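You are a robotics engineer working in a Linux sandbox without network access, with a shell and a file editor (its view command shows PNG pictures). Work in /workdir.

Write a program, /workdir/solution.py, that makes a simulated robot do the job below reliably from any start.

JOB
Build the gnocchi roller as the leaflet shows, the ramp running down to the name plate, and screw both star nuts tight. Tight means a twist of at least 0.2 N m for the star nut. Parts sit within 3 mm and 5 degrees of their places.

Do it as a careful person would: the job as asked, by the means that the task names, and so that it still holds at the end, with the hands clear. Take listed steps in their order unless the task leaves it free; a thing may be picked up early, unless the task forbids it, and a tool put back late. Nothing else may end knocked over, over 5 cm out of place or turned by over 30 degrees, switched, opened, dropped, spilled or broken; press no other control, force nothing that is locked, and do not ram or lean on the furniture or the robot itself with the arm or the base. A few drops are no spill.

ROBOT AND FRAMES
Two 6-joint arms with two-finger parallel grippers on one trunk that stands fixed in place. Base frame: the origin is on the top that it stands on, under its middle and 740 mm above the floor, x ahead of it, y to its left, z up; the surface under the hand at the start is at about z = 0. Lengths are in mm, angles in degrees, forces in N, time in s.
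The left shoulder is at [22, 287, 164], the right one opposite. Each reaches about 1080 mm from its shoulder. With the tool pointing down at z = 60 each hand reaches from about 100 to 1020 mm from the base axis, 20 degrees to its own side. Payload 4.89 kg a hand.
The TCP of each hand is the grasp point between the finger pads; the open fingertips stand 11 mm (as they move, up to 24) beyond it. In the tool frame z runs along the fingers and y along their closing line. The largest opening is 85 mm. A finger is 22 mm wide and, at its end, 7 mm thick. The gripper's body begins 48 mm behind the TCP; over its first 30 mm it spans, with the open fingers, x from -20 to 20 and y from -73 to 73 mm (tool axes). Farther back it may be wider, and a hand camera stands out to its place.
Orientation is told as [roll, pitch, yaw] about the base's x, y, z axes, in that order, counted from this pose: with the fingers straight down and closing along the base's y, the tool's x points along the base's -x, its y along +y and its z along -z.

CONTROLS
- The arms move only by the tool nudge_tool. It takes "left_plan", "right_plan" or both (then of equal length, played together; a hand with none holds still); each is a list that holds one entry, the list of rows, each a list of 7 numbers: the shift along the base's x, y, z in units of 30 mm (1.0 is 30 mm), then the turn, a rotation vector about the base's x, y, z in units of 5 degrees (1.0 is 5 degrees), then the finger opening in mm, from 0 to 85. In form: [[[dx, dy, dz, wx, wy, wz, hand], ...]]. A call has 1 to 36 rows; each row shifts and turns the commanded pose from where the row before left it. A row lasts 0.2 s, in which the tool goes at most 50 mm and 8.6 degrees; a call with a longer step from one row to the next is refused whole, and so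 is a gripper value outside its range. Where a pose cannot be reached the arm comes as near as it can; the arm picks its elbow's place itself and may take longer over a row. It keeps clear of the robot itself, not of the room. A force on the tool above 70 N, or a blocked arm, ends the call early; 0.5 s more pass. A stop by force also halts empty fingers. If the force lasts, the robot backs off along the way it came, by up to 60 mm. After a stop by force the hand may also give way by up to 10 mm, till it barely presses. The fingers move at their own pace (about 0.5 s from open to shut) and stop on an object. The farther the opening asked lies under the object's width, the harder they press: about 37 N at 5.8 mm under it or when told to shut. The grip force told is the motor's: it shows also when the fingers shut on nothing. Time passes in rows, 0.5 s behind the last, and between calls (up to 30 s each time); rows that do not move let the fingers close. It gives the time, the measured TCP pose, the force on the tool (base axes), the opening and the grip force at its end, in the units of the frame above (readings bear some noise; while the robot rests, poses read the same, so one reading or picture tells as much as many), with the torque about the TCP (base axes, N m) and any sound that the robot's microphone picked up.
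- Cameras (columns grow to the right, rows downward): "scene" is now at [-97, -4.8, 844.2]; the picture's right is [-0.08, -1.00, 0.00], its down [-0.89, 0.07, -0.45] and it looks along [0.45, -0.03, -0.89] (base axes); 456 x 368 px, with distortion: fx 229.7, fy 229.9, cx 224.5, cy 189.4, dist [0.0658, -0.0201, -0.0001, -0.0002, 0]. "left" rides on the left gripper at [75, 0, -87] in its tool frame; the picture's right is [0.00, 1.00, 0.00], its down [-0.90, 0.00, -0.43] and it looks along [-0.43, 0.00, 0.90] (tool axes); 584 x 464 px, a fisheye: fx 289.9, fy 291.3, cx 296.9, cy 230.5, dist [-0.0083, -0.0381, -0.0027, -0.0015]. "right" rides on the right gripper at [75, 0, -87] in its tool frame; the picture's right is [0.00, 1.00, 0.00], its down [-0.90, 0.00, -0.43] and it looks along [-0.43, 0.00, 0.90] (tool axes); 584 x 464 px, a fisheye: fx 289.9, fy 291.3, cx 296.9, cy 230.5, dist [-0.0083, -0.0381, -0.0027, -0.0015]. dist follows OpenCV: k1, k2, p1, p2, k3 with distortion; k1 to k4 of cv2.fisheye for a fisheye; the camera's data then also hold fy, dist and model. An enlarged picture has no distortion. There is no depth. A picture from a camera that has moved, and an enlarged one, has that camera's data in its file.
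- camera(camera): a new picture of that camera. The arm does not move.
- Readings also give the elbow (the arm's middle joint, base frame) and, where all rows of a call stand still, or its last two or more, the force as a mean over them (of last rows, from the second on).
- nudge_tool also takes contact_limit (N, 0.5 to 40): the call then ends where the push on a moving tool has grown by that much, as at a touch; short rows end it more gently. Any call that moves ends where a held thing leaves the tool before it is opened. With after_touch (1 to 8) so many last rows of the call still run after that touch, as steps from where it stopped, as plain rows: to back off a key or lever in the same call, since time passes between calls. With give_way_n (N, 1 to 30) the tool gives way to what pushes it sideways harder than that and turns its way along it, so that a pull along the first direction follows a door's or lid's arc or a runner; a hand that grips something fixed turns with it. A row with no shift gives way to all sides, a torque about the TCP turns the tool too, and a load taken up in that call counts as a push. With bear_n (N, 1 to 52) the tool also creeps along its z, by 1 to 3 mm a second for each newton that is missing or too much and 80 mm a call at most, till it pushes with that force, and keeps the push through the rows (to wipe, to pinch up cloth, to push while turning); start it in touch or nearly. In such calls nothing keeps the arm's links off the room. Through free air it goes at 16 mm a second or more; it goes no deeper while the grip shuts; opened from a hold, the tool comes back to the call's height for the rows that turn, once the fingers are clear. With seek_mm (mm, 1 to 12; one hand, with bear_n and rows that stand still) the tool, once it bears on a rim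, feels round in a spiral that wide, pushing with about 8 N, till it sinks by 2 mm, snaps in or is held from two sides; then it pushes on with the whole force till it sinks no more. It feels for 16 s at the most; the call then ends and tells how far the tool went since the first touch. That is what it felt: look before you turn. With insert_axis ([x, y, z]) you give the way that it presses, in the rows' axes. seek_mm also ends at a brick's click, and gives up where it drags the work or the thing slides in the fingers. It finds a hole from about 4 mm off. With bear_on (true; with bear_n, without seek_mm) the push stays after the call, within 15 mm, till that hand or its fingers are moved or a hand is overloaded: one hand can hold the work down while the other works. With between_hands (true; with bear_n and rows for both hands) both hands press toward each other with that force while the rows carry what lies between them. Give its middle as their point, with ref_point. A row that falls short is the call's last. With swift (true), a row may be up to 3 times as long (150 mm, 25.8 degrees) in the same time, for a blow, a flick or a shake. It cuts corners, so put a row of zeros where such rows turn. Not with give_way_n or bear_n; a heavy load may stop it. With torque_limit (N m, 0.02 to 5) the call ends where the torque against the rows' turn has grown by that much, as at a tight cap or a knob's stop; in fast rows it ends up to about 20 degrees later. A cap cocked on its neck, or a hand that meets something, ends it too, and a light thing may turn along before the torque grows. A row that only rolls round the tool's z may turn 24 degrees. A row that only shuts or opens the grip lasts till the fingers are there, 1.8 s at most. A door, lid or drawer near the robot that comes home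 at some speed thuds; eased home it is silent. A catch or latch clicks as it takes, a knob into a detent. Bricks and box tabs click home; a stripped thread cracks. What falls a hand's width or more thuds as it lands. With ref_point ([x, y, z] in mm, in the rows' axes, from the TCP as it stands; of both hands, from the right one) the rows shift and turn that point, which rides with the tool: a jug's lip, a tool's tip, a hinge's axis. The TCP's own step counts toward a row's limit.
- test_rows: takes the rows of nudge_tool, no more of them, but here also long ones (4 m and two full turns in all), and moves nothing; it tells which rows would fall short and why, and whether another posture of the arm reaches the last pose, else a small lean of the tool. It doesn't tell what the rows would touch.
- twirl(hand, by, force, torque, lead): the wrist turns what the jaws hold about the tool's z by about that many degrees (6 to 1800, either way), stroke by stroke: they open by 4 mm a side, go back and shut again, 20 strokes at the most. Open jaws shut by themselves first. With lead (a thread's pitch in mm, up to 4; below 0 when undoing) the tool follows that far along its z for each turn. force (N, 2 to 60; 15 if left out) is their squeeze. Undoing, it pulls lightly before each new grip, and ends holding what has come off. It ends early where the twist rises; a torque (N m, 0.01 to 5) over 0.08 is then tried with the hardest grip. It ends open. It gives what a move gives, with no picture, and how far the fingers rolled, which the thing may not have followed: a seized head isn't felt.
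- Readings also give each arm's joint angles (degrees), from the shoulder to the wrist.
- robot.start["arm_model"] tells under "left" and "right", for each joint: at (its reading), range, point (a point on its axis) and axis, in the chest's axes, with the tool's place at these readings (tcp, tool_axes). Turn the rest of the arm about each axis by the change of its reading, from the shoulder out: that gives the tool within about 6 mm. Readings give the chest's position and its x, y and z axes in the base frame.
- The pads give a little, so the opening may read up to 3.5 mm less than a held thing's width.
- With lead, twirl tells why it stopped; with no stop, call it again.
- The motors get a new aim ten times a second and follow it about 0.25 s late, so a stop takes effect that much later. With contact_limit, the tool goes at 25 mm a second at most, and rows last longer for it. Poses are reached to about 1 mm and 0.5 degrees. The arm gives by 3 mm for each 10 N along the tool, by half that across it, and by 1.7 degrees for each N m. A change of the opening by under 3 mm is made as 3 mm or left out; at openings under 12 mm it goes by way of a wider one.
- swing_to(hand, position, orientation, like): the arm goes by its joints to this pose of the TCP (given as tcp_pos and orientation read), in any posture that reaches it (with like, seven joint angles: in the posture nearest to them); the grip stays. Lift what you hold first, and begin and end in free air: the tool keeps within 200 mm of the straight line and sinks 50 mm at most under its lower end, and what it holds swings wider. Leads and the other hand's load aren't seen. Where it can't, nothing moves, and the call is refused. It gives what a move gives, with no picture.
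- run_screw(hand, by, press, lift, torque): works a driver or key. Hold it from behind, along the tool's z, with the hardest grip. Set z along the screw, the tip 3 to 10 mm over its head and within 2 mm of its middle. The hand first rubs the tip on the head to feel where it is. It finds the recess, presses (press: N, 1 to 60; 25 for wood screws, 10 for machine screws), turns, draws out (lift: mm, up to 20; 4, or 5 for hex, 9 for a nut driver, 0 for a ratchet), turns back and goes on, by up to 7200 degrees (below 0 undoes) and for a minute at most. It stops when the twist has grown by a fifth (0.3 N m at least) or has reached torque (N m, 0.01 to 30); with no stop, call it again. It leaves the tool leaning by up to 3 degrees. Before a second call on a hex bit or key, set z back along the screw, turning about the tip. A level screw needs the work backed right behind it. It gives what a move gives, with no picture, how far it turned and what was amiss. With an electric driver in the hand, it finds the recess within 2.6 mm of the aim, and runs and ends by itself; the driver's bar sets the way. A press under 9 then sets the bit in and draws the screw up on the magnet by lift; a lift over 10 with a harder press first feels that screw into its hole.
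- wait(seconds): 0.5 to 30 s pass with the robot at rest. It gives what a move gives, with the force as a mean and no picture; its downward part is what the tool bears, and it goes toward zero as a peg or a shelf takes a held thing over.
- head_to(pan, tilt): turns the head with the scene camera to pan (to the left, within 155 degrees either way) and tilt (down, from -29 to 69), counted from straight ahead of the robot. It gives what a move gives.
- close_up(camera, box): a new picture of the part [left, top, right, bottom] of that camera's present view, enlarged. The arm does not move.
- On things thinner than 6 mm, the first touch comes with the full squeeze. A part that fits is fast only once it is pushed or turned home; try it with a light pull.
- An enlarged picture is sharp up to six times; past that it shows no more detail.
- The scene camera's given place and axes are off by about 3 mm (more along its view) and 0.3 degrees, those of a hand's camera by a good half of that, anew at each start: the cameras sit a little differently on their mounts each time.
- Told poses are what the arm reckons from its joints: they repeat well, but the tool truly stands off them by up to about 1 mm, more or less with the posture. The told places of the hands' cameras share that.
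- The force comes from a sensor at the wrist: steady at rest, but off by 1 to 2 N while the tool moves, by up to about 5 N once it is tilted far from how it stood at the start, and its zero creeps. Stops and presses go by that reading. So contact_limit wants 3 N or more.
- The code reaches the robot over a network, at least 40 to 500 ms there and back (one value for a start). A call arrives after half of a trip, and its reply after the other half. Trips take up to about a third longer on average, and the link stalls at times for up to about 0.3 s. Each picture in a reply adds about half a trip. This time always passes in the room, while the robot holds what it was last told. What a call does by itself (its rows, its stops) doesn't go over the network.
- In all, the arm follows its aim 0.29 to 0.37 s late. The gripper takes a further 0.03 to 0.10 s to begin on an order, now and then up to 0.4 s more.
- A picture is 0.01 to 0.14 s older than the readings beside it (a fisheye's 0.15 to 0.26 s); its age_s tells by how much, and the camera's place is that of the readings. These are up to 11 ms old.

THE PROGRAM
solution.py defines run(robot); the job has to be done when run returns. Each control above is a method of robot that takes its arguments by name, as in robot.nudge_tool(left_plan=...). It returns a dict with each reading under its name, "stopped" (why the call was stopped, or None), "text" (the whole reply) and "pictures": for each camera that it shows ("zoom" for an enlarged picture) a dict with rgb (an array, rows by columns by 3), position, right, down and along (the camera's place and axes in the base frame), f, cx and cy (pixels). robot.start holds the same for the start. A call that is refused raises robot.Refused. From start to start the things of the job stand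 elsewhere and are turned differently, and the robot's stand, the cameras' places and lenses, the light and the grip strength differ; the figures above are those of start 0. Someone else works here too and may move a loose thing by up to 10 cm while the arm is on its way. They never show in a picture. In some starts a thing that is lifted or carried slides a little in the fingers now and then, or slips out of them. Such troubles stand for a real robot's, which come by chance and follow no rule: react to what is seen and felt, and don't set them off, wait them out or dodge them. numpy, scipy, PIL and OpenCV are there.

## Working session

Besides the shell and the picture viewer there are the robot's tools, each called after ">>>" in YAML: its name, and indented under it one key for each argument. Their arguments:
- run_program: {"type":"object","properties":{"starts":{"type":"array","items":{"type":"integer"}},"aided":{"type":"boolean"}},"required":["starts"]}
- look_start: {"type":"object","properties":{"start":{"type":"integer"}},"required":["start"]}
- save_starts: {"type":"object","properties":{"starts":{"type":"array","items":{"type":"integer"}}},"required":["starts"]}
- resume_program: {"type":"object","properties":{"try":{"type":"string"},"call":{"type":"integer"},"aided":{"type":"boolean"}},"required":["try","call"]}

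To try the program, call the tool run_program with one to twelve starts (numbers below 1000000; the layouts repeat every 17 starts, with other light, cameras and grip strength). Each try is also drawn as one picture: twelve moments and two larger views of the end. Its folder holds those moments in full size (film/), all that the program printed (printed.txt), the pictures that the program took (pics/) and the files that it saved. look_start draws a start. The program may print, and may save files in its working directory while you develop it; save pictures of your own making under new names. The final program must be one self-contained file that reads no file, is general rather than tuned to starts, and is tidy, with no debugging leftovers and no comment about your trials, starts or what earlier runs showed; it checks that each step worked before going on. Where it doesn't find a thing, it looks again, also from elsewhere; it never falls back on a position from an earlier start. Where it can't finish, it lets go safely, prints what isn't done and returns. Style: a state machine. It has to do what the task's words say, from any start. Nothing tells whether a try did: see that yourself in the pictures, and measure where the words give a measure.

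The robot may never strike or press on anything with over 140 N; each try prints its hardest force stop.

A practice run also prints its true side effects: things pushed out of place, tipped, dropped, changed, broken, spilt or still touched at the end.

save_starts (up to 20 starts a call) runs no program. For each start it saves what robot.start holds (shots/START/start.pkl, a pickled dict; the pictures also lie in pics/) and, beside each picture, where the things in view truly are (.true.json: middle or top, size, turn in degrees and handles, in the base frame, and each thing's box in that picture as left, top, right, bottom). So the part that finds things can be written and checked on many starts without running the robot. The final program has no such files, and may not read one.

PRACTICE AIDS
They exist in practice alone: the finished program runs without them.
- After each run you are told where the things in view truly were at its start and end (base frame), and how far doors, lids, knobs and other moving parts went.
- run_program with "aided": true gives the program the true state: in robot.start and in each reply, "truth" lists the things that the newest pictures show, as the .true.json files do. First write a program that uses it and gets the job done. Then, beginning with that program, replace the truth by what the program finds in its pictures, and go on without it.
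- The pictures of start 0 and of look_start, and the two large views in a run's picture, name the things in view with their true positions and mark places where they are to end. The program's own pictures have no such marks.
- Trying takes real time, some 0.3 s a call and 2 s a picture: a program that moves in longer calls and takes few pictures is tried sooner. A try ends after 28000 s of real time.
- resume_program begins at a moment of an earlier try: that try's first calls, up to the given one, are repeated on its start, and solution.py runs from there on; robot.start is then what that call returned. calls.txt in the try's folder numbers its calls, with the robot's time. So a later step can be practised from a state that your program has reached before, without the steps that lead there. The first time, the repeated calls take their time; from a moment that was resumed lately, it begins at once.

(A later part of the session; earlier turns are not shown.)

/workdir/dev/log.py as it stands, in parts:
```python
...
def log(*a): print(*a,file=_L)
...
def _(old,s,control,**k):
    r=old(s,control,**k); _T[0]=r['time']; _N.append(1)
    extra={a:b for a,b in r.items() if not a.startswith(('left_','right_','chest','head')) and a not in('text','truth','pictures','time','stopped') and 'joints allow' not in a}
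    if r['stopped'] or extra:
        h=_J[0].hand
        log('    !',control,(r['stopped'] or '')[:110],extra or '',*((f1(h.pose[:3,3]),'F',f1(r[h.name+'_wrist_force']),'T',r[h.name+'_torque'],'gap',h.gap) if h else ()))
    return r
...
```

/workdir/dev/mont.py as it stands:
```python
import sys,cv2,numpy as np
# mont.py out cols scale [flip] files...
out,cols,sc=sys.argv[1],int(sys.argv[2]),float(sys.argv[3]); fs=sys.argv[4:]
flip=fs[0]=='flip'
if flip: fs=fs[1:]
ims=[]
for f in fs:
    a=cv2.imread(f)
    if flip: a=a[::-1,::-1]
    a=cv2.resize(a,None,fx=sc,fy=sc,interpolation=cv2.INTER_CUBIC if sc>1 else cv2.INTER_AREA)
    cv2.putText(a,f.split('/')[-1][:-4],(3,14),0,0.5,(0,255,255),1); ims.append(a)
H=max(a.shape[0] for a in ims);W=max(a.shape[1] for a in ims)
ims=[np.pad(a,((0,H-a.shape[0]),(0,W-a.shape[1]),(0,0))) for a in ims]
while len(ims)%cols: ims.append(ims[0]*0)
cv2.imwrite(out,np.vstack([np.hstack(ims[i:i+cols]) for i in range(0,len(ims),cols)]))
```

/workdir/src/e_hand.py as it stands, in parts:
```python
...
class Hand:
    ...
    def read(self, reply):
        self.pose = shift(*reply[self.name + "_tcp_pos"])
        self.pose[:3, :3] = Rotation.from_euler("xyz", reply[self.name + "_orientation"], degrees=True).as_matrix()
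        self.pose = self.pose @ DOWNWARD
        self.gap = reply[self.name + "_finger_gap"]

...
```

```bash
cd /workdir; ls runs/012_start3 | head -5; head -n 62 runs/012_start3/log.txt | cut -c1-210
```

```text
calls.txt
d001_seebase.jpg
d002_seebase.jpg
d003_seebase.jpg
d004_seebase.jpg
START t=0 cpu=1 call~0 ramp
   note leaflet [177.6 -5.7 -0.3] tilt0 yaw88 m0.84 
   note base [441.6 52.4 -1.7] tilt0 yaw91 m0.78 
CALIBRATE t=11 cpu=7 call~5 ramp
   see d001 base d [-1.3 -0.7 1.9 0.1 0.4 0.4] m0.50 e0.32 c0.92 s1.00
   see d002 base d [1.2 1.2 -0.7 0.1 -0.2 -0.0] m0.60 e0.46 c0.94 s1.00
   see d003 base d [-1.4 0.0 -0.4 0.1 0.1 -0.0] m0.56 e0.40 c0.94 s1.00
   see d004 base d [1.4 0.2 0.2 0.0 0.1 0.1] m0.59 e0.44 c0.94 s1.00
   note leaflet [176.7 -6.2 2.1] tilt0 yaw89 m0.84 
   note crank roller [502.5 292.7 33.5] tilt85 yaw174 m0.73 
   note plain roller [434.1 223.6 34.5] tilt0 yaw174 m0.77 
   note hopper [528.8 -313.6 16.2] tilt0 yaw166 m0.83 
   note ramp [396.6 -180.4 15.9] tilt0 yaw-90 m0.89 
   note side frame [385.9 -325.7 17.0] tilt0 yaw90 m0.75 
   note side frame [385.2 -256.8 17.4] tilt0 yaw88 m0.71 
   note dough pusher [569.8 211.3 16.5] tilt0 yaw84 m0.80 
   note star nut [557.7 -93.5 6.8] tilt77 yaw-2 m0.81 
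   note star nut [574.9 355.4 16.9] tilt0 yaw27 m0.81 
   d005 missing []
  corr [2.2 -3.2 -2.1 -1.9 -1.4 -1.6] [0.3 2.0 -2.3 -0.7 -1.3 -0.6] [1.0 1.1 0.0 0.2 -0.4 -0.3] base [440.5 52.8 -0.0] tilt0 yaw91
CHOOSE t=54 cpu=40 call~11 ramp
  plan MOUNT right c3.4 w 54 open 62 72 lean 0>0 from [396.6 -180.4 15.9] tilt0 yaw-90 to [460.5 53.3 20.0] tilt0 yaw91
APPROACH t=54 cpu=40 call~11 ramp
   see d006 ramp d [-5.5 0.5 -0.6 0.0 0.1 -0.0] m0.90 e0.87 c0.96 s0.92
   see d007 ramp d [0.4 0.0 -0.2 -0.7 -1.0 -0.1] m0.89 e0.86 c0.96 s0.88
GRASP t=95 cpu=42 call~13 ramp
  gap 54.1
CARRY t=103 cpu=42 call~17 ramp
INSERT t=113 cpu=42 call~19 ramp
   hold d008 [0.6 1.0 -1.1 0.3 1.1 -0.2] m0.86 e0.83 c0.91 s0.51 gap 54.1
   base d009 [-0.6 -0.1 0.2 0.0 0.1 -0.1] m0.51 s0.29 to go [-1.2 1.4 -141.8 -0.4 1.2 -0.0]
   hold d010 [-0.4 0.2 -0.3 -0.1 0.2 0.0] m0.83 e0.80 c0.89 s0.49 gap 54.1
   base d011 [-0.5 8.5 0.5 0.2 0.1 0.0] m0.74 s0.23 to go [-7.5 -1.2 -21.7 0.1 0.4 -0.0]
   hold d012 [0.2 -0.3 0.2 0.0 0.2 0.0] m0.88 e0.87 c0.90 s0.50 gap 54.1
   base d013 [0.0 -0.5 -0.1 -0.2 -0.1 -0.0] m0.83 s0.33 to go [-0.2 0.0 -21.6 0.2 -0.1 -0.0]
RELEASE t=138 cpu=44 call~30 ramp
VERIFY t=143 cpu=44 call~32 ramp
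   seated d014 True off [0.4 -0.1 0.3] m0.86 s1.00 base [-0.1 -0.0 -0.1 -0.0 -0.2 0.0]
SURVEY t=143 cpu=44 call~32 first side frame
   note base [440.7 52.8 -0.4] tilt0 yaw91 m0.77 moved 8
   d015 missing []
CHOOSE t=151 cpu=48 call~33 first side frame
  plan MOUNT right c1.5 w 16 open 34 34 lean 0>0 from [380.6 -255.0 16.8] tilt0 yaw90 to [426.8 3.5 19.5] tilt0 yaw91
APPROACH t=151 cpu=48 call~33 first side frame
   see d016 side frame d [0.2 0.3 -0.1 -0.1 -0.2 0.2] m0.91 e0.90 c0.93 s1.00
   see d017 side frame d [0.1 -0.2 0.2 -0.0 0.0 -0.1] m0.94 e0.95 c0.90 s1.00
GRASP t=166 cpu=50 call~35 first side frame
  gap 16.1
CARRY t=175 cpu=50 call~39 first side frame
INSERT t=181 cpu=50 call~41 first side frame
   hold d018 [0.2 0.9 -0.4 0.0 0.2 -0.0] m0.82 e0.91 c0.62 s0.62 gap 16.1
   base d019 [-0.1 -0.2 0.2 0.2 -0.0 -0.0] m0.53 s0.63 to go [0.9 -0.3 -128.8 -0.1 0.1 -0.0]
   hold d020 [-0.2 -0.0 0.1 0.0 0.0 -0.2] m0.85 e0.93 c0.65 s0.61 gap 16.1
   base d021 [0.1 -0.1 -0.0 0.0 -0.0 -0.1] m0.54 s0.62 to go [-0.3 0.2 -110.5 -0.1 -0.4 -0.3]
    ! nudge_tool stopped in row 4 (right hand): the force on the tool changed by as much as was asked; the commanded pose now l {'stopped in row 4 (right hand)': "the force on the tool changed by as much as was
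    feel short by [-0.1 -0.3 105.1]
  SETBACK the part stopped 102.1 mm above its place
RECOVER t=193 cpu=51 call~48 first side frame
  plan MOUNT right c1.6 w 16 open 34 34 lean 0>0 from [426.9 3.2 148.1] tilt0 yaw91 to [427.1 3.5 19.7] tilt0 yaw91
CARRY t=195 cpu=51 call~49 first side frame
INSERT t=197 cpu=51 call~50 first side frame
   hold d022 [0.6 0.1 -0.7 0.1 0.1 -0.0] m0.85 e0.95 c0.61 s0.61 gap 16.1
```

```bash
cd /workdir; rm -f view/a.png; python3 dev/mont.py view/a.png 3 1 runs/012_start3/d00[12]_*.jpg runs/012_start3/d013*.jpg
```

```text
(no output)
```

View /workdir/view/a.png

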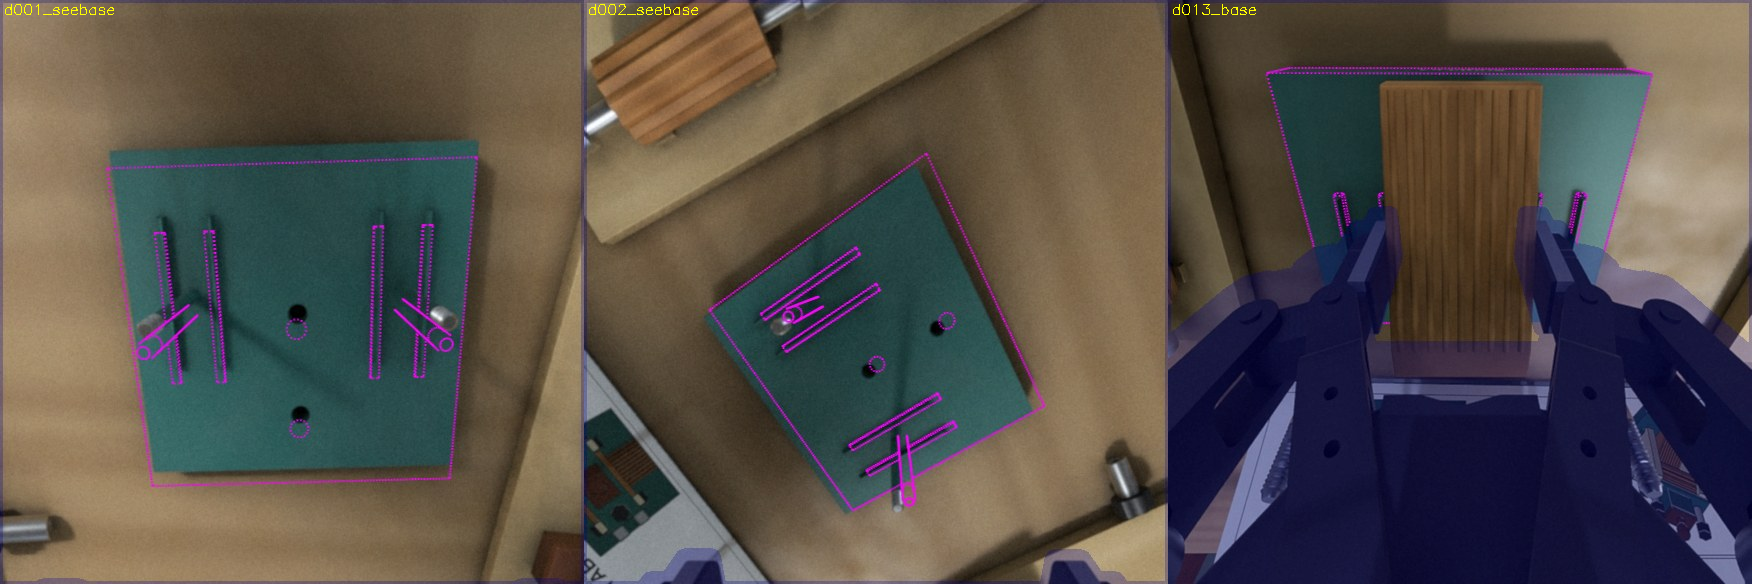

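```bash
cd /workdir; python3 - <<'E'
s=open('dev/log.py').read()
s=s.replace("and 'joints allow' not in a}","and 'joints allow' not in a and not a.startswith('stopped')}").replace("(r['stopped'] or '')[:110]","(r['stopped'] or '').replace('the force on the tool changed by as much as was asked','touch').replace('stopped in ','').split(';')[0][:90]")
open('dev/log.py','w').write(s)
E
cat > dev/lg.sh <<'E'
#!/bin/bash
# lg.sh run from-pattern count
sed -e "s/{'stopped in row.*} \[/[/" -e 's/the force on the tool changed by as much as was asked[^[]*/touch /' /workdir/runs/$1/log.txt | grep -v "missing \[\]" | sed -n "/$2/,\$p" | head -n ${3:-40} | cut -c1-190
E
chmod +x dev/lg.sh; dev/lg.sh 012_start7 "^INSERT.*hopper" 62
```

```text
INSERT t=465 cpu=69 call~122 hopper
   hold d050 [0.5 1.2 0.1 0.1 -0.1 0.0] m0.87 e0.87 c0.87 s0.67 gap 36.7
   base d051 [-1.2 0.5 -0.2 0.1 0.0 0.0] m0.69 s0.57 to go [0.9 -0.8 -42.8 -0.5 0.3 0.3]
   hold d052 [-0.2 -0.1 -0.0 0.1 0.1 0.1] m0.85 e0.84 c0.87 s0.68 gap 36.7
   base d053 [0.0 0.2 -0.0 -0.0 0.1 -0.0] m0.75 s0.65 to go [0.3 0.6 -25.6 -0.3 0.3 0.2]
    ! nudge_tool stopped in row 4 (right hand): touch [416.7 32.1 154.9] F [-0.7 -0.6 1.4] T [0.02, -0.05, 0.01] gap 36.7
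    feel short by [-0.3 0.6 19.2]
  SETBACK the part stopped 16.2 mm above its place
RECOVER t=482 cpu=69 call~132 hopper
  plan MOUNT right c0.1 w 36.8 open 55 55 lean 0>0 from [415.4 31.6 147.9] tilt0 yaw91 to [415.9 31.1 105.0] tilt0 yaw91
CARRY t=485 cpu=69 call~133 hopper
INSERT t=487 cpu=69 call~134 hopper
   hold d054 [-0.2 0.4 0.1 -0.0 -0.2 0.0] m0.87 e0.86 c0.88 s0.68 gap 36.7
   base d055 [-2.9 0.0 -0.0 0.0 -0.0 0.0] m0.84 s0.58 to go [0.0 -2.5 -43.8 -0.1 -0.0 -0.3]
   hold d056 [0.1 -0.4 -0.2 0.1 0.0 0.1] m0.85 e0.85 c0.87 s0.68 gap 36.7
   base d057 [0.1 -0.2 0.0 -0.0 0.0 0.0] m0.87 s0.66 to go [-0.1 0.4 -25.6 0.3 0.3 -0.1]
    ! nudge_tool stopped in row 11 (right hand): touch [417.9 29.1 139.1] F [0.1 0.3 0.5] T [-0.08, 0.01, 0.01] gap 36.7
    feel short by [0.7 0.5 3.5]
RELEASE t=501 cpu=70 call~141 hopper
VERIFY t=506 cpu=70 call~143 hopper
   seated d058 True off [1.0 0.1 0.3] m0.93 s0.99 base [-0.1 0.1 0.1 0.0 0.0 0.0]
SURVEY t=506 cpu=70 call~143 first star nut
CHOOSE t=512 cpu=71 call~144 first star nut
  plan MOUNT left c0.4 w 26.2 open 44 44 lean 0>0 from [549.9 373.3 18.5] tilt0 yaw31 to [417.1 -18.8 109.9] tilt0 yaw-59
APPROACH t=512 cpu=72 call~144 first star nut
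   see d060 star nut d [-0.2 -5.5 -0.2 -0.1 0.0 -0.8] m0.82 e0.84 c0.78 s1.00
   see d061 star nut d [-0.3 -0.4 1.3 -0.7 -0.3 0.3] m0.85 e0.89 c0.76 s1.00
GRASP t=527 cpu=73 call~146 first star nut
  gap 26.5
CARRY t=536 cpu=73 call~150 first star nut
INSERT t=544 cpu=73 call~152 first star nut
   hold d062 [-0.6 -0.5 1.6 -1.3 -0.8 0.0] m0.89 e0.92 c0.82 s0.66 gap 26.5
   base d063 [-0.2 0.4 0.2 0.2 -0.1 0.6] m0.95 s1.00 to go [1.8 -0.3 -54.8 0.8 1.5 0.5]
   hold d064 [-0.1 0.0 0.2 -0.1 0.1 0.0] m0.87 e0.92 c0.74 s0.66 gap 26.5
   base d065 [0.2 -0.3 -0.0 -0.0 0.1 -0.0] m0.96 s0.91 to go [0.4 0.8 -21.2 -0.4 -0.1 0.0]
    ! nudge_tool stopped in row 5 (left hand): touch [418.8 -18.2 175.3] F [1.8 1.3 1.0] T [-0.14, 0.28, 0.04] gap 26.5
    feel short by [-0.3 0.6 11.0]
SCREW t=559 cpu=74 call~160 first star nut
    ! twirl  {'fingers rolled': 1000.0, 'strokes': 7} [418.9 -19.9 171.0] F [1.3 0.3 -0.3] T [-0.02, 0.19, 0.02] gap 38.9
   seated d066 True off [0.1 5.0 0.8] m0.61 s1.00 base [-0.1 -1.7 -0.2 -0.0 0.0 0.0]
    ! twirl  {'fingers rolled': 900.0, 'strokes': 6} [418.4 -19.6 169.0] F [2.0 0.1 0.1] T [-0.02, 0.27, 0.01] gap 38.9
   seated d067 True off [0.4 2.9 0.5] m0.57 s1.00 base [0.1 -0.2 0.0 0.0 -0.1 0.0]
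    ! twirl the twist at the wrist rose to the torque asked for {'fingers rolled': 284.0, 'strokes': 4} [418.6 -19.8 167.6] F [1.5 0.1 -0.3] T [-0.01, 0.19, 0.01] gap 39.2
   seated d068 True off [0.3 1.4 0.8] m0.43 s1.00 base [-0.7 2.2 0.2 0.0 0.0 -0.1]
RELEASE t=728 cpu=75 call~168 first star nut
VERIFY t=734 cpu=75 call~170 first star nut
   seated d069 True off [0.4 2.5 0.7] m0.41 s1.00 base [0.1 0.0 -0.1 -0.0 0.0 0.0]
   seated d070 True off [0.6 4.0 0.3] m0.46 s1.00 base [-1.5 -0.3 -0.1 0.1 0.1 0.0]
   seated d071 True off [0.5 3.8 0.2] m0.45 s1.00 base [1.3 0.1 0.1 -0.1 -0.0 -0.0]
   see d072 star nut d [0.1 -0.2 -1.5 0.1 0.2 1.0] m0.46 e0.27 c0.90 s1.00
CHOOSE t=744 cpu=78 call~172 first star nut
  plan MOUNT left c0.1 w 26.2 open 44 44 lean 0>0 from [417.6 -19.3 112.4] tilt0 yaw-52 to [417.6 -19.3 112.4] tilt0 yaw-52
APPROACH t=744 cpu=78 call~172 first star nut
   see d073 star nut d [0.0 -0.1 -0.5 -0.2 -0.1 -1.3] m0.44 e0.32 c0.70 s1.00
   see d074 star nut d [-0.1 0.1 0.1 -0.1 0.1 0.1] m0.45 e0.34 c0.71 s1.00
VERIFY t=753 cpu=80 call~174 first star nut
   seated d075 True off [0.4 2.5 0.6] m0.41 s1.00 base [0.0 0.2 -0.1 -0.0 -0.0 0.0]
   seated d076 True off [0.6 3.9 0.3] m0.44 s1.00 base [-1.2 -0.4 0.0 0.1 0.1 0.0]
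   seated d077 True off [0.5 4.3 0.4] m0.45 s1.00 base [1.1 0.3 -0.1 -0.1 -0.0 -0.0]
   see d078 star nut d [0.1 -0.1 -1.9 0.2 0.3 0.2] m0.47 e0.28 c0.90 s1.00
CHOOSE t=764 cpu=83 call~176 first star nut
  plan MOUNT left c0.1 w 26.2 open 44 44 lean 0>0 from [417.5 -19.1 112.4] tilt0 yaw-53 to [417.5 -19.1 112.4] tilt0 yaw-53
```

```bash
cd /workdir; rm -f view/a.png; python3 dev/mont.py view/a.png 3 1 runs/012_start7/d05[35]_*.jpg runs/012_start7/d068*.jpg runs/012_start7/d069*.jpg runs/012_start7/d070*.jpg runs/012_start7/d074*.jpg
```

```text
(no output)
```

View /workdir/view/a.png

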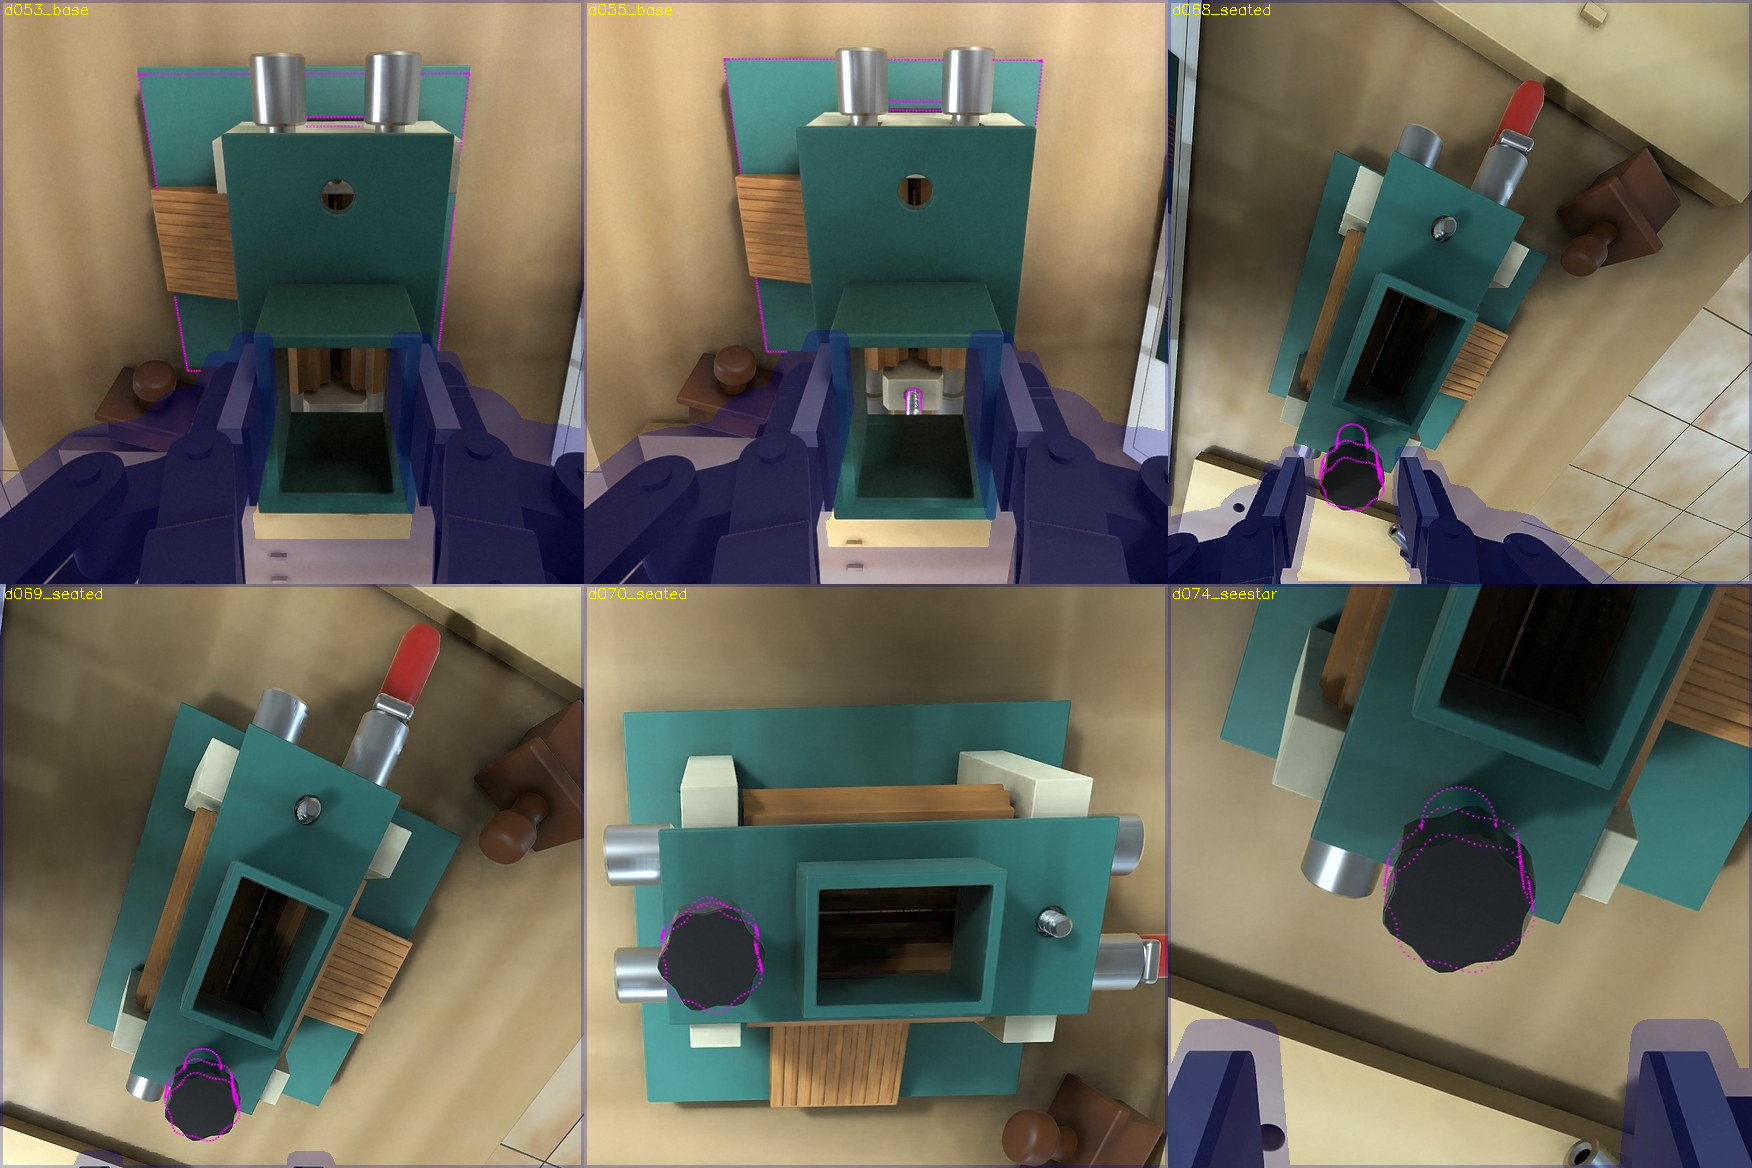

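```bash
cd /workdir; rm -f view/a.png; grep -n "star nut d\|seated" runs/012_start9/log.txt | tail -n 22 | cut -c1-130; python3 - <<'E'
import cv2,glob,numpy as np
fs=[glob.glob('/workdir/runs/012_start7/%s*'%n)[0] for n in('d061','d064','d066','d074')]
print(len(glob.glob('/workdir/runs/012_start7/pics/*')),sorted(glob.glob('/workdir/runs/012_start7/pics/*'))[:4])
cv2.imwrite('/workdir/view/a.png',np.hstack([cv2.resize(cv2.imread(f),(480,480)) for f in fs]))
E
```

```text
186:   seated d060 True off [0.9 2.9 0.7] m0.51 s1.00 base [-0.8 1.5 -0.1 -0.0 0.3 -0.0]
188:   seated d061 True off [0.9 0.5 0.7] m0.51 s1.00 base [-0.2 0.1 -0.0 -0.0 -0.0 -0.0]
190:   seated d062 True off [0.4 1.3 0.7] m0.54 s1.00 base [1.4 -1.2 0.2 -0.1 -0.3 -0.0]
193:   seated d063 True off [0.2 2.1 0.7] m0.47 s1.00 base [0.0 -0.3 0.2 -0.1 -0.0 0.1]
250:   see d065 star nut d [2.6 -0.2 1.3 -0.5 0.7 -0.6] m0.87 e0.87 c0.87 s1.00
251:   see d066 star nut d [0.6 0.4 0.9 0.4 -0.5 0.4] m0.85 e0.83 c0.90 s1.00
276:   see d071 star nut d [11.4 1.8 -17.3 2.9 -9.2 1.4] m0.60 e0.70 c0.38 s1.00
280:   see d072 star nut d [-0.2 0.2 -0.2 -6.7 -1.7 -1.9] m0.64 e0.80 c0.27 s1.00
281:   see d073 star nut d [-0.3 -0.4 -0.2 -2.4 -0.7 -0.1] m0.64 e0.77 c0.34 s1.00
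292:   see d076 star nut d [0.2 0.5 0.1 -0.2 -0.2 2.9] m0.66 e0.80 c0.34 s1.00
296:   see d077 star nut d [-0.1 0.4 2.3 -0.6 -0.3 1.4] m0.81 e0.84 c0.74 s1.00
297:   see d078 star nut d [-1.2 0.1 1.1 0.1 1.0 -0.1] m0.77 e0.87 c0.52 s1.00
310:   seated d083 True off [0.4 4.1 0.4] m0.50 s0.99 base [-0.8 1.5 -1.1 0.1 0.1 -0.2]
312:   seated d084 True off [0.5 1.5 0.3] m0.51 s1.00 base [0.3 0.0 -0.1 0.0 0.0 -0.0]
314:   seated d085 True off [1.7 -1.0 0.5] m0.48 s0.88 base [-1.0 -1.1 0.9 -0.1 -0.0 0.1]
317:   seated d086 False off [1.0 -0.9 0.5] m0.37 s0.87 base [0.7 -0.4 0.0 -0.0 0.0 -0.0]
318:   seated d087 True off [0.4 4.4 0.8] m0.31 s1.00 base [0.6 -0.2 -0.3 0.3 -0.0 -0.0]
319:   seated d088 True off [1.2 2.8 0.4] m0.38 s1.00 base [0.9 -0.0 0.2 -0.2 -0.1 0.0]
320:   see d089 star nut d [0.0 0.1 -1.3 0.4 0.1 -0.1] m0.41 e0.38 c0.49 s1.00
324:   see d090 star nut d [-0.1 0.2 0.7 -0.0 -0.0 -0.3] m0.36 e0.33 c0.41 s1.00
325:   see d091 star nut d [0.7 -0.6 -1.3 -0.1 0.0 0.0] m0.35 e0.39 c0.25 s1.00
327:   seated d092 True off [0.5 0.3 0.5] m0.36 s1.00 base [0.1 -0.1 0.5 -0.0 -0.1 -0.0]
556 ['/workdir/runs/012_start7/pics/000_left.json', '/workdir/runs/012_start7/pics/000_left.png', '/workdir/runs/012_start7/pics/000_right.json', '/workdir/runs/012_start7/pics/000_right.png']
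```

View /workdir/view/a.png

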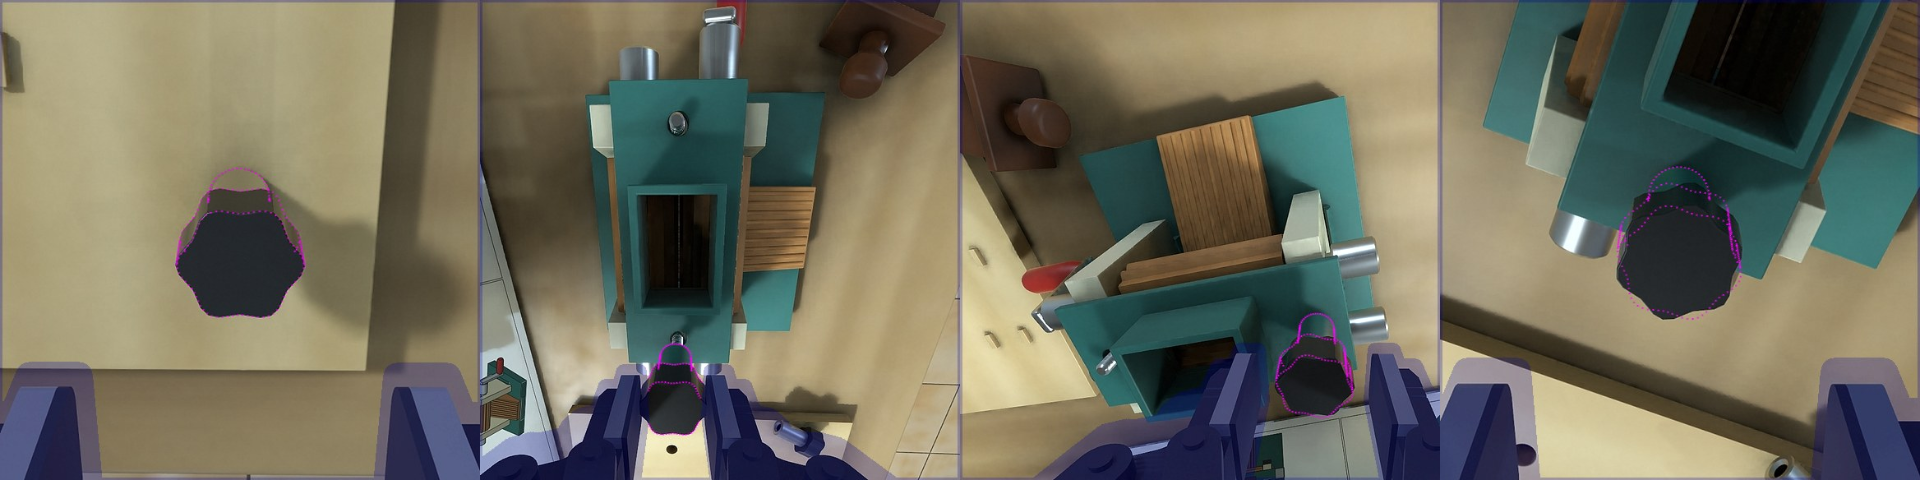

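```bash
cd /workdir; rm -f view/a.png; python3 - <<'E'
import cv2,glob,numpy as np
def crop(run,n,x,y,s):
    im=cv2.imread(glob.glob('/workdir/runs/%s/%s*'%(run,n))[0]); im=cv2.getRectSubPix(im,(2*s,2*s),(x,y))
    return cv2.resize((255*(im/255.)**0.6).astype(np.uint8),(400,400),interpolation=cv2.INTER_CUBIC)
t=[crop('012_start7','d074',292,320,120),crop('012_start7','d070',125,375,80),crop('012_start7','d066',432,445,80)]
f=sorted(glob.glob('/workdir/runs/012_start7/film/*')); print(f[-3:])
t+=[cv2.resize(cv2.imread(glob.glob('/workdir/runs/012_start9/d090*')[0]),(400,400))]
cv2.imwrite('/workdir/view/a.png',np.hstack(t))
E
```

```text
['/workdir/runs/012_start7/film/09_1104s.png', '/workdir/runs/012_start7/film/10_1316s.png', '/workdir/runs/012_start7/film/11_1493s.png']
```

View /workdir/view/a.png

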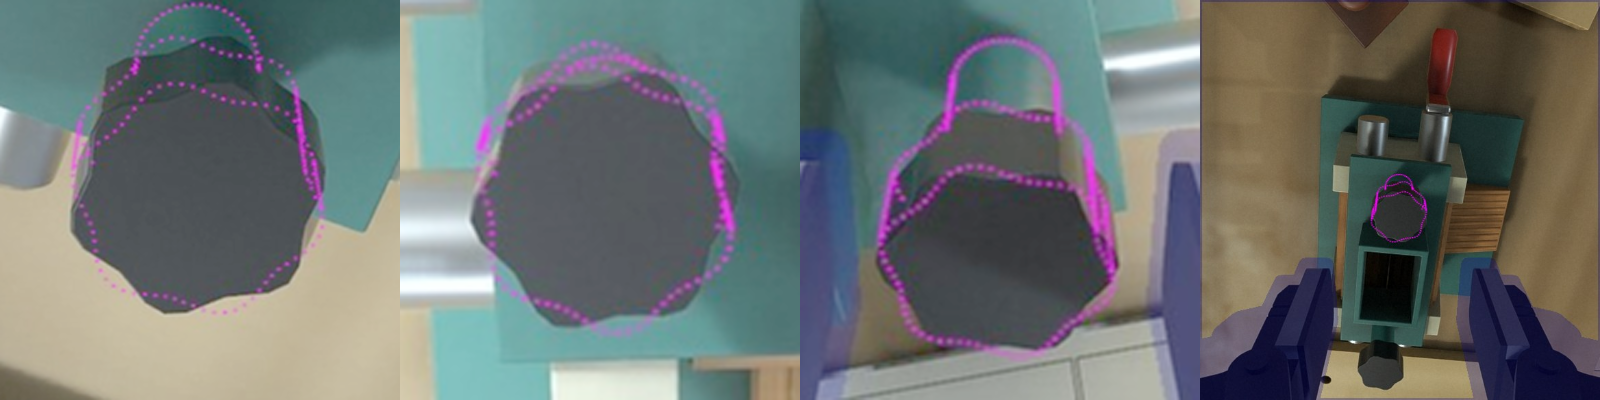

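```bash
cd /workdir; grep -c unreachable runs/012_start9/log.txt; dev/lg.sh 012_start9 "^CHOOSE.*second star" 400 | grep -v unreach | head -n 42; echo ...; dev/lg.sh 012_start9 "^CHOOSE.*pusher" 400 | grep -v unreach | head -n 27
```

```text
83
CHOOSE t=694 cpu=66 call~158 second star nut
  plan STAND left c3.3 w 26.2 open 44 44 lean 35>35 from [155.6 306.8 18.7] tilt0 yaw3 to [528.5 -63.9 16.0] tilt0 yaw0
APPROACH t=694 cpu=73 call~158 second star nut
   see d065 star nut d [2.6 -0.2 1.3 -0.5 0.7 -0.6] m0.87 e0.87 c0.87 s1.00
   see d066 star nut d [0.6 0.4 0.9 0.4 -0.5 0.4] m0.85 e0.83 c0.90 s1.00
GRASP t=727 cpu=73 call~160 second star nut
  gap 25.6
CARRY t=741 cpu=73 call~167 second star nut
SET_DOWN t=749 cpu=73 call~169 second star nut
   hold d067 [-0.4 0.9 -0.0 -0.1 -4.7 0.7] m0.80 e0.88 c0.62 s0.75 gap 25.6
   hold d068 [-0.4 -0.1 -0.1 -0.2 -0.1 0.3] m0.83 e0.88 c0.71 s0.76 gap 25.6
    ! nudge_tool stopped in row 4 (left hand): touch [541.3 -68.9 72.3] F [2.2 0.6 -0.5] T [0.0, 0.35, 0.14] gap 25.6
    feel short by [0.4 -0.1 10.5]
  SETBACK something is in the way under the part
RECOVER t=767 cpu=74 call~176 second star nut
  plan STAND left c2.4 w 26.2 open 44 44 lean 40>40 from [529.2 -64.0 181.2] tilt0 yaw0 to [528.5 -63.9 16.0] tilt0 yaw0
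CARRY t=776 cpu=74 call~178 second star nut
SET_DOWN t=778 cpu=74 call~179 second star nut
   hold d069 [0.5 -0.1 -0.1 -0.2 -0.0 0.2] m0.83 e0.88 c0.71 s0.75 gap 25.6
    ! nudge_tool stopped in row 18 (left hand): the held thing left the tool; the commanded pose is now the measured one {'heard': 'thud', 'stopped in row 18 (left hand)': 'the held thing le
    feel short by [-0.5 -0.4 66.5]
  SETBACK stopped in row 18 (left hand): the held thing left the tool; the commanded pose is now the measured one
RECOVER t=784 cpu=74 call~181 second star nut
SURVEY t=790 cpu=74 call~183 second star nut
   note star nut [412.4 -24.9 24.0] tilt87 yaw105 m0.68 moved 146
CHOOSE t=795 cpu=79 call~184 second star nut
  plan STAND left c5.1 w 26.2 open 44 44 lean 42>45 from [412.4 -24.9 24.0] tilt87 yaw-58 to [528.5 -63.9 16.0] tilt0 yaw-60
APPROACH t=795 cpu=79 call~184 second star nut
   see d071 star nut d [11.4 1.8 -17.3 2.9 -9.2 1.4] m0.60 e0.70 c0.38 s1.00
CHOOSE t=809 cpu=81 call~185 second star nut
  plan STAND left c4.3 w 26.2 open 44 44 lean 33>45 from [423.8 -23.1 6.7] tilt78 yaw-17 to [528.0 -64.2 16.0] tilt0 yaw-60
APPROACH t=809 cpu=82 call~185 second star nut
   see d072 star nut d [-0.2 0.2 -0.2 -6.7 -1.7 -1.9] m0.64 e0.80 c0.27 s1.00
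   see d073 star nut d [-0.3 -0.4 -0.2 -2.4 -0.7 -0.1] m0.64 e0.77 c0.34 s1.00
GRASP t=818 cpu=84 call~187 second star nut
  gap 26.4
CARRY t=832 cpu=84 call~193 second star nut
SET_DOWN t=840 cpu=85 call~195 second star nut
   hold d074 [0.7 0.7 -0.6 0.6 1.1 -0.8] m0.82 e0.93 c0.55 s0.69 gap 26.4
   hold d075 [-0.0 -0.1 0.3 0.0 -0.0 -0.2] m0.79 e0.94 c0.46 s0.67 gap 26.4
    ! nudge_tool stopped in row 8 (left hand): touch [517.8 -52.5 65.5] F [-0.1 1.3 0.2] T [-0.17, -0.02, -0.11] gap 26.4
    feel short by [-0.2 0.1 5.4]
...
CHOOSE t=1103 cpu=95 call~235 dough pusher
  plan MOUNT left c0.3 w 24 open 42 42 lean 1>0 from [183.8 70.5 -3.2] tilt1 yaw3 to [312.9 -10.2 109.8] tilt0 yaw-45
APPROACH t=1103 cpu=96 call~235 dough pusher
   see d094 dough pusher d [0.6 0.6 -1.2 -0.2 -0.3 -0.2] m0.82 e0.80 c0.88 s1.00
   see d095 dough pusher d [-0.7 -0.2 0.5 -0.1 1.0 -0.1] m0.84 e0.84 c0.86 s1.00
GRASP t=1116 cpu=96 call~237 dough pusher
  gap 23.6
CARRY t=1128 cpu=96 call~243 dough pusher
INSERT t=1135 cpu=96 call~245 dough pusher
   hold d096 [-0.8 0.2 -2.1 0.2 -17.9 -0.5] m0.78 e0.83 c0.65 s0.57 gap 23.6
   base d097 [-0.0 0.0 0.3 0.2 -0.2 -0.0] m0.91 s0.91 to go [8.1 -6.5 -74.8 13.7 11.4 -0.3]
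   hold d098 [0.5 -0.0 -0.5 0.1 -0.6 -0.1] m0.81 e0.87 c0.68 s0.59 gap 23.6
   base d099 [-0.3 -0.2 0.2 -0.1 0.0 0.0] m0.96 s0.79 to go [0.1 -0.9 -72.3 0.8 0.4 -0.4]
   hold d100 [0.8 0.4 -1.1 0.1 -1.1 -0.2] m0.81 e0.86 c0.68 s0.59 gap 23.6
   base d101 [0.0 -0.0 0.2 -0.0 0.0 -0.0] m0.95 s0.78 to go [0.3 -0.9 -40.0 1.1 0.4 -0.4]
    ! nudge_tool stopped in row 8 (left hand): touch [322.0 -18.7 195.0] F [1.9 0.6 -1.2] T [-0.04, 0.32, 0.14] gap 23.6
    feel short by [0.3 0.1 24.3]
  SETBACK the part stopped 21.3 mm above its place
RECOVER t=1152 cpu=97 call~253 dough pusher
  plan MOUNT left c0.4 w 24 open 42 42 lean 20>19 from [314.6 -8.0 181.5] tilt0 yaw-45 to [315.1 -8.7 110.6] tilt0 yaw-45
CARRY t=1155 cpu=97 call~254 dough pusher
INSERT t=1157 cpu=97 call~255 dough pusher
   hold d102 [0.9 -0.2 -1.6 0.2 -0.1 -0.1] m0.79 e0.85 c0.66 s0.58 gap 23.6
   base d103 [-0.1 0.1 -0.2 0.0 -0.0 -0.0] m0.95 s0.76 to go [-0.5 0.1 -73.1 0.3 -0.1 -0.1]
   hold d104 [-0.3 0.2 0.1 -0.0 0.2 0.0] m0.80 e0.86 c0.66 s0.58 gap 23.6
   base d105 [0.0 -0.2 0.2 -0.0 0.0 0.0] m0.97 s0.74 to go [0.2 0.2 -38.5 -0.2 -0.1 0.2]
    ! nudge_tool stopped in row 7 (left hand): touch [322.5 -19.5 194.1] F [1.3 0.7 -1.0] T [-0.05, 0.23, 0.11] gap 23.6
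```

```bash
cd /workdir; rm -f view/a.png; R=runs/012_start9; python3 dev/mont.py view/a.png 3 0.9 $R/d095*.jpg $R/d096*.jpg $R/d100*.jpg $R/d068*.jpg $R/d071*.jpg $R/d073*.jpg; dev/lg.sh 012_start9 "d105" 400 | grep -v "unreach\|base d\|^CARRY\|^RECOVER\|feel short" | sed -n '18,60p' | cut -c1-150;  dev/lg.sh 012_start7 "^CHOOSE.*pusher" 30 | cut -c1-150
```

```text
   hold d115 [-0.6 -0.3 0.1 0.4 -0.0 -1.1] m0.76 e0.73 c0.82 s0.58 gap 23.2
    ! nudge_tool stopped in row 4 (left hand): touch [553.4 -85.4 81.3] F [0.8 -0.1 0.5] T [-0.03, 0.15, 0.08] gap 23.2
  SETBACK something is in the way under the part
  plan STAND left c1.3 w 24 open 42 42 lean 19>19 from [542.2 -76.3 182.4] tilt0 yaw-30 to [542.6 -78.0 16.0] tilt0 yaw-30
SET_DOWN t=1240 cpu=100 call~289 dough pusher
   hold d116 [0.3 -0.1 -0.0 0.1 -0.2 -0.3] m0.74 e0.72 c0.78 s0.58 gap 23.2
   hold d117 [0.4 0.1 0.1 0.0 -0.1 -0.1] m0.74 e0.73 c0.78 s0.57 gap 23.2
    ! nudge_tool stopped in row 3 (left hand): touch [553.2 -86.8 80.6] F [1.9 0.1 0.2] T [-0.02, 0.25, 0.12] gap 23.2
  SETBACK something is in the way under the part
  plan STAND left c1.3 w 24 open 42 42 lean 19>19 from [543.4 -78.9 182.3] tilt0 yaw-30 to [542.6 -78.0 16.0] tilt0 yaw-30
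SET_DOWN t=1268 cpu=101 call~298 dough pusher
   hold d118 [-0.2 -0.1 -0.0 0.0 -0.1 -0.1] m0.73 e0.70 c0.78 s0.58 gap 23.2
   hold d119 [-0.2 0.0 0.0 -0.0 0.0 0.0] m0.74 e0.71 c0.80 s0.58 gap 23.2
    ! nudge_tool stopped in row 3 (left hand): touch [553.2 -86.5 80.5] F [1.2 0.0 1.0] T [-0.04, 0.17, 0.09] gap 23.2
  SETBACK something is in the way under the part
  plan STAND left c1.3 w 24 open 42 42 lean 19>19 from [543.4 -78.8 181.9] tilt0 yaw-30 to [542.6 -78.0 16.0] tilt0 yaw-30
SET_DOWN t=1297 cpu=101 call~308 dough pusher
   hold d120 [0.0 0.0 0.6 0.0 0.0 -0.1] m0.74 e0.71 c0.79 s0.58 gap 23.2
    ! nudge_tool stopped in row 4 (left hand): the held thing left the tool; the commanded pose is now the measured one {'heard': 'thud', 'stopped in 
  SETBACK stopped in row 4 (left hand): the held thing left the tool; the commanded pose is now the measured one
SURVEY t=1305 cpu=101 call~312 dough pusher
   note dough pusher [519.2 -292.6 57.9] tilt123 yaw-25 m0.60 moved 288
CHOOSE t=1310 cpu=123 call~313 dough pusher
INSPECT t=1310 cpu=123 call~313 dough pusher
   see d122 dough pusher d [7.8 8.7 -11.2 -64.7 52.7 -35.8] m0.72 e0.68 c0.80 s0.99
CHOOSE t=1341 cpu=125 call~314 dough pusher
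CHOOSE t=1349 cpu=125 call~315 dough pusher
INSPECT t=1349 cpu=126 call~315 dough pusher
  SETBACK there is no way to handle the dough pusher
GIVE_UP t=1349 cpu=126 call~315 dough pusher
CHOOSE t=1428 cpu=187 call~303 dough pusher
  plan MOUNT left c5.6 w 24 open 42 36 lean 37>45 from [537.4 171.2 14.2] tilt79 yaw-16 to [415.6 32.1 110.4] tilt0 yaw-89
APPROACH t=1428 cpu=188 call~303 dough pusher
   see d207 dough pusher d [1.5 -4.2 -0.7 -0.4 0.7 -0.4] m0.85 e0.83 c0.89 s1.00
   see d208 dough pusher d [0.1 1.0 -0.5 0.4 0.3 0.3] m0.85 e0.89 c0.75 s0.98
GRASP t=1443 cpu=188 call~305 dough pusher
  gap 23.2
CARRY t=1453 cpu=188 call~309 dough pusher
INSERT t=1461 cpu=188 call~311 dough pusher
   hold d209 [-2.3 -0.3 2.2 0.1 -0.4 0.0] m0.88 e0.98 c0.89 s0.32 gap 23.2
   base d210 [0.2 -0.4 -0.4 0.1 0.0 0.0] m0.48 s0.11 to go [1.3 0.9 -68.9 0.2 0.5 0.5]
   hold d211 [0.1 -0.3 0.4 0.1 0.1 -0.0] m0.87 e0.95 c0.91 s0.32 gap 23.2
   base d212 [-1.9 0.3 0.0 0.0 0.0 -0.4] m0.56 s0.10 to go [0.4 -2.8 -39.5 -0.4 -0.2 -0.2]
   hold d213 [-0.1 0.1 -0.2 0.0 0.1 0.0] m0.87 e0.96 c0.90 s0.32 gap 23.2
   base d214 [0.7 0.1 -0.0 -0.0 -0.0 0.0] m0.58 s0.08 to go [-0.3 1.8 -38.3 0.2 -0.3 0.4]
RELEASE t=1482 cpu=190 call~320 dough pusher
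VERIFY t=1487 cpu=190 call~322 dough pusher
   seated d215 True off [1.3 -1.0 0.9] m0.91 s0.91 base [-0.5 -0.6 -0.0 0.0 0.0 0.3]
FINISH t=1487 cpu=190 call~322 
```

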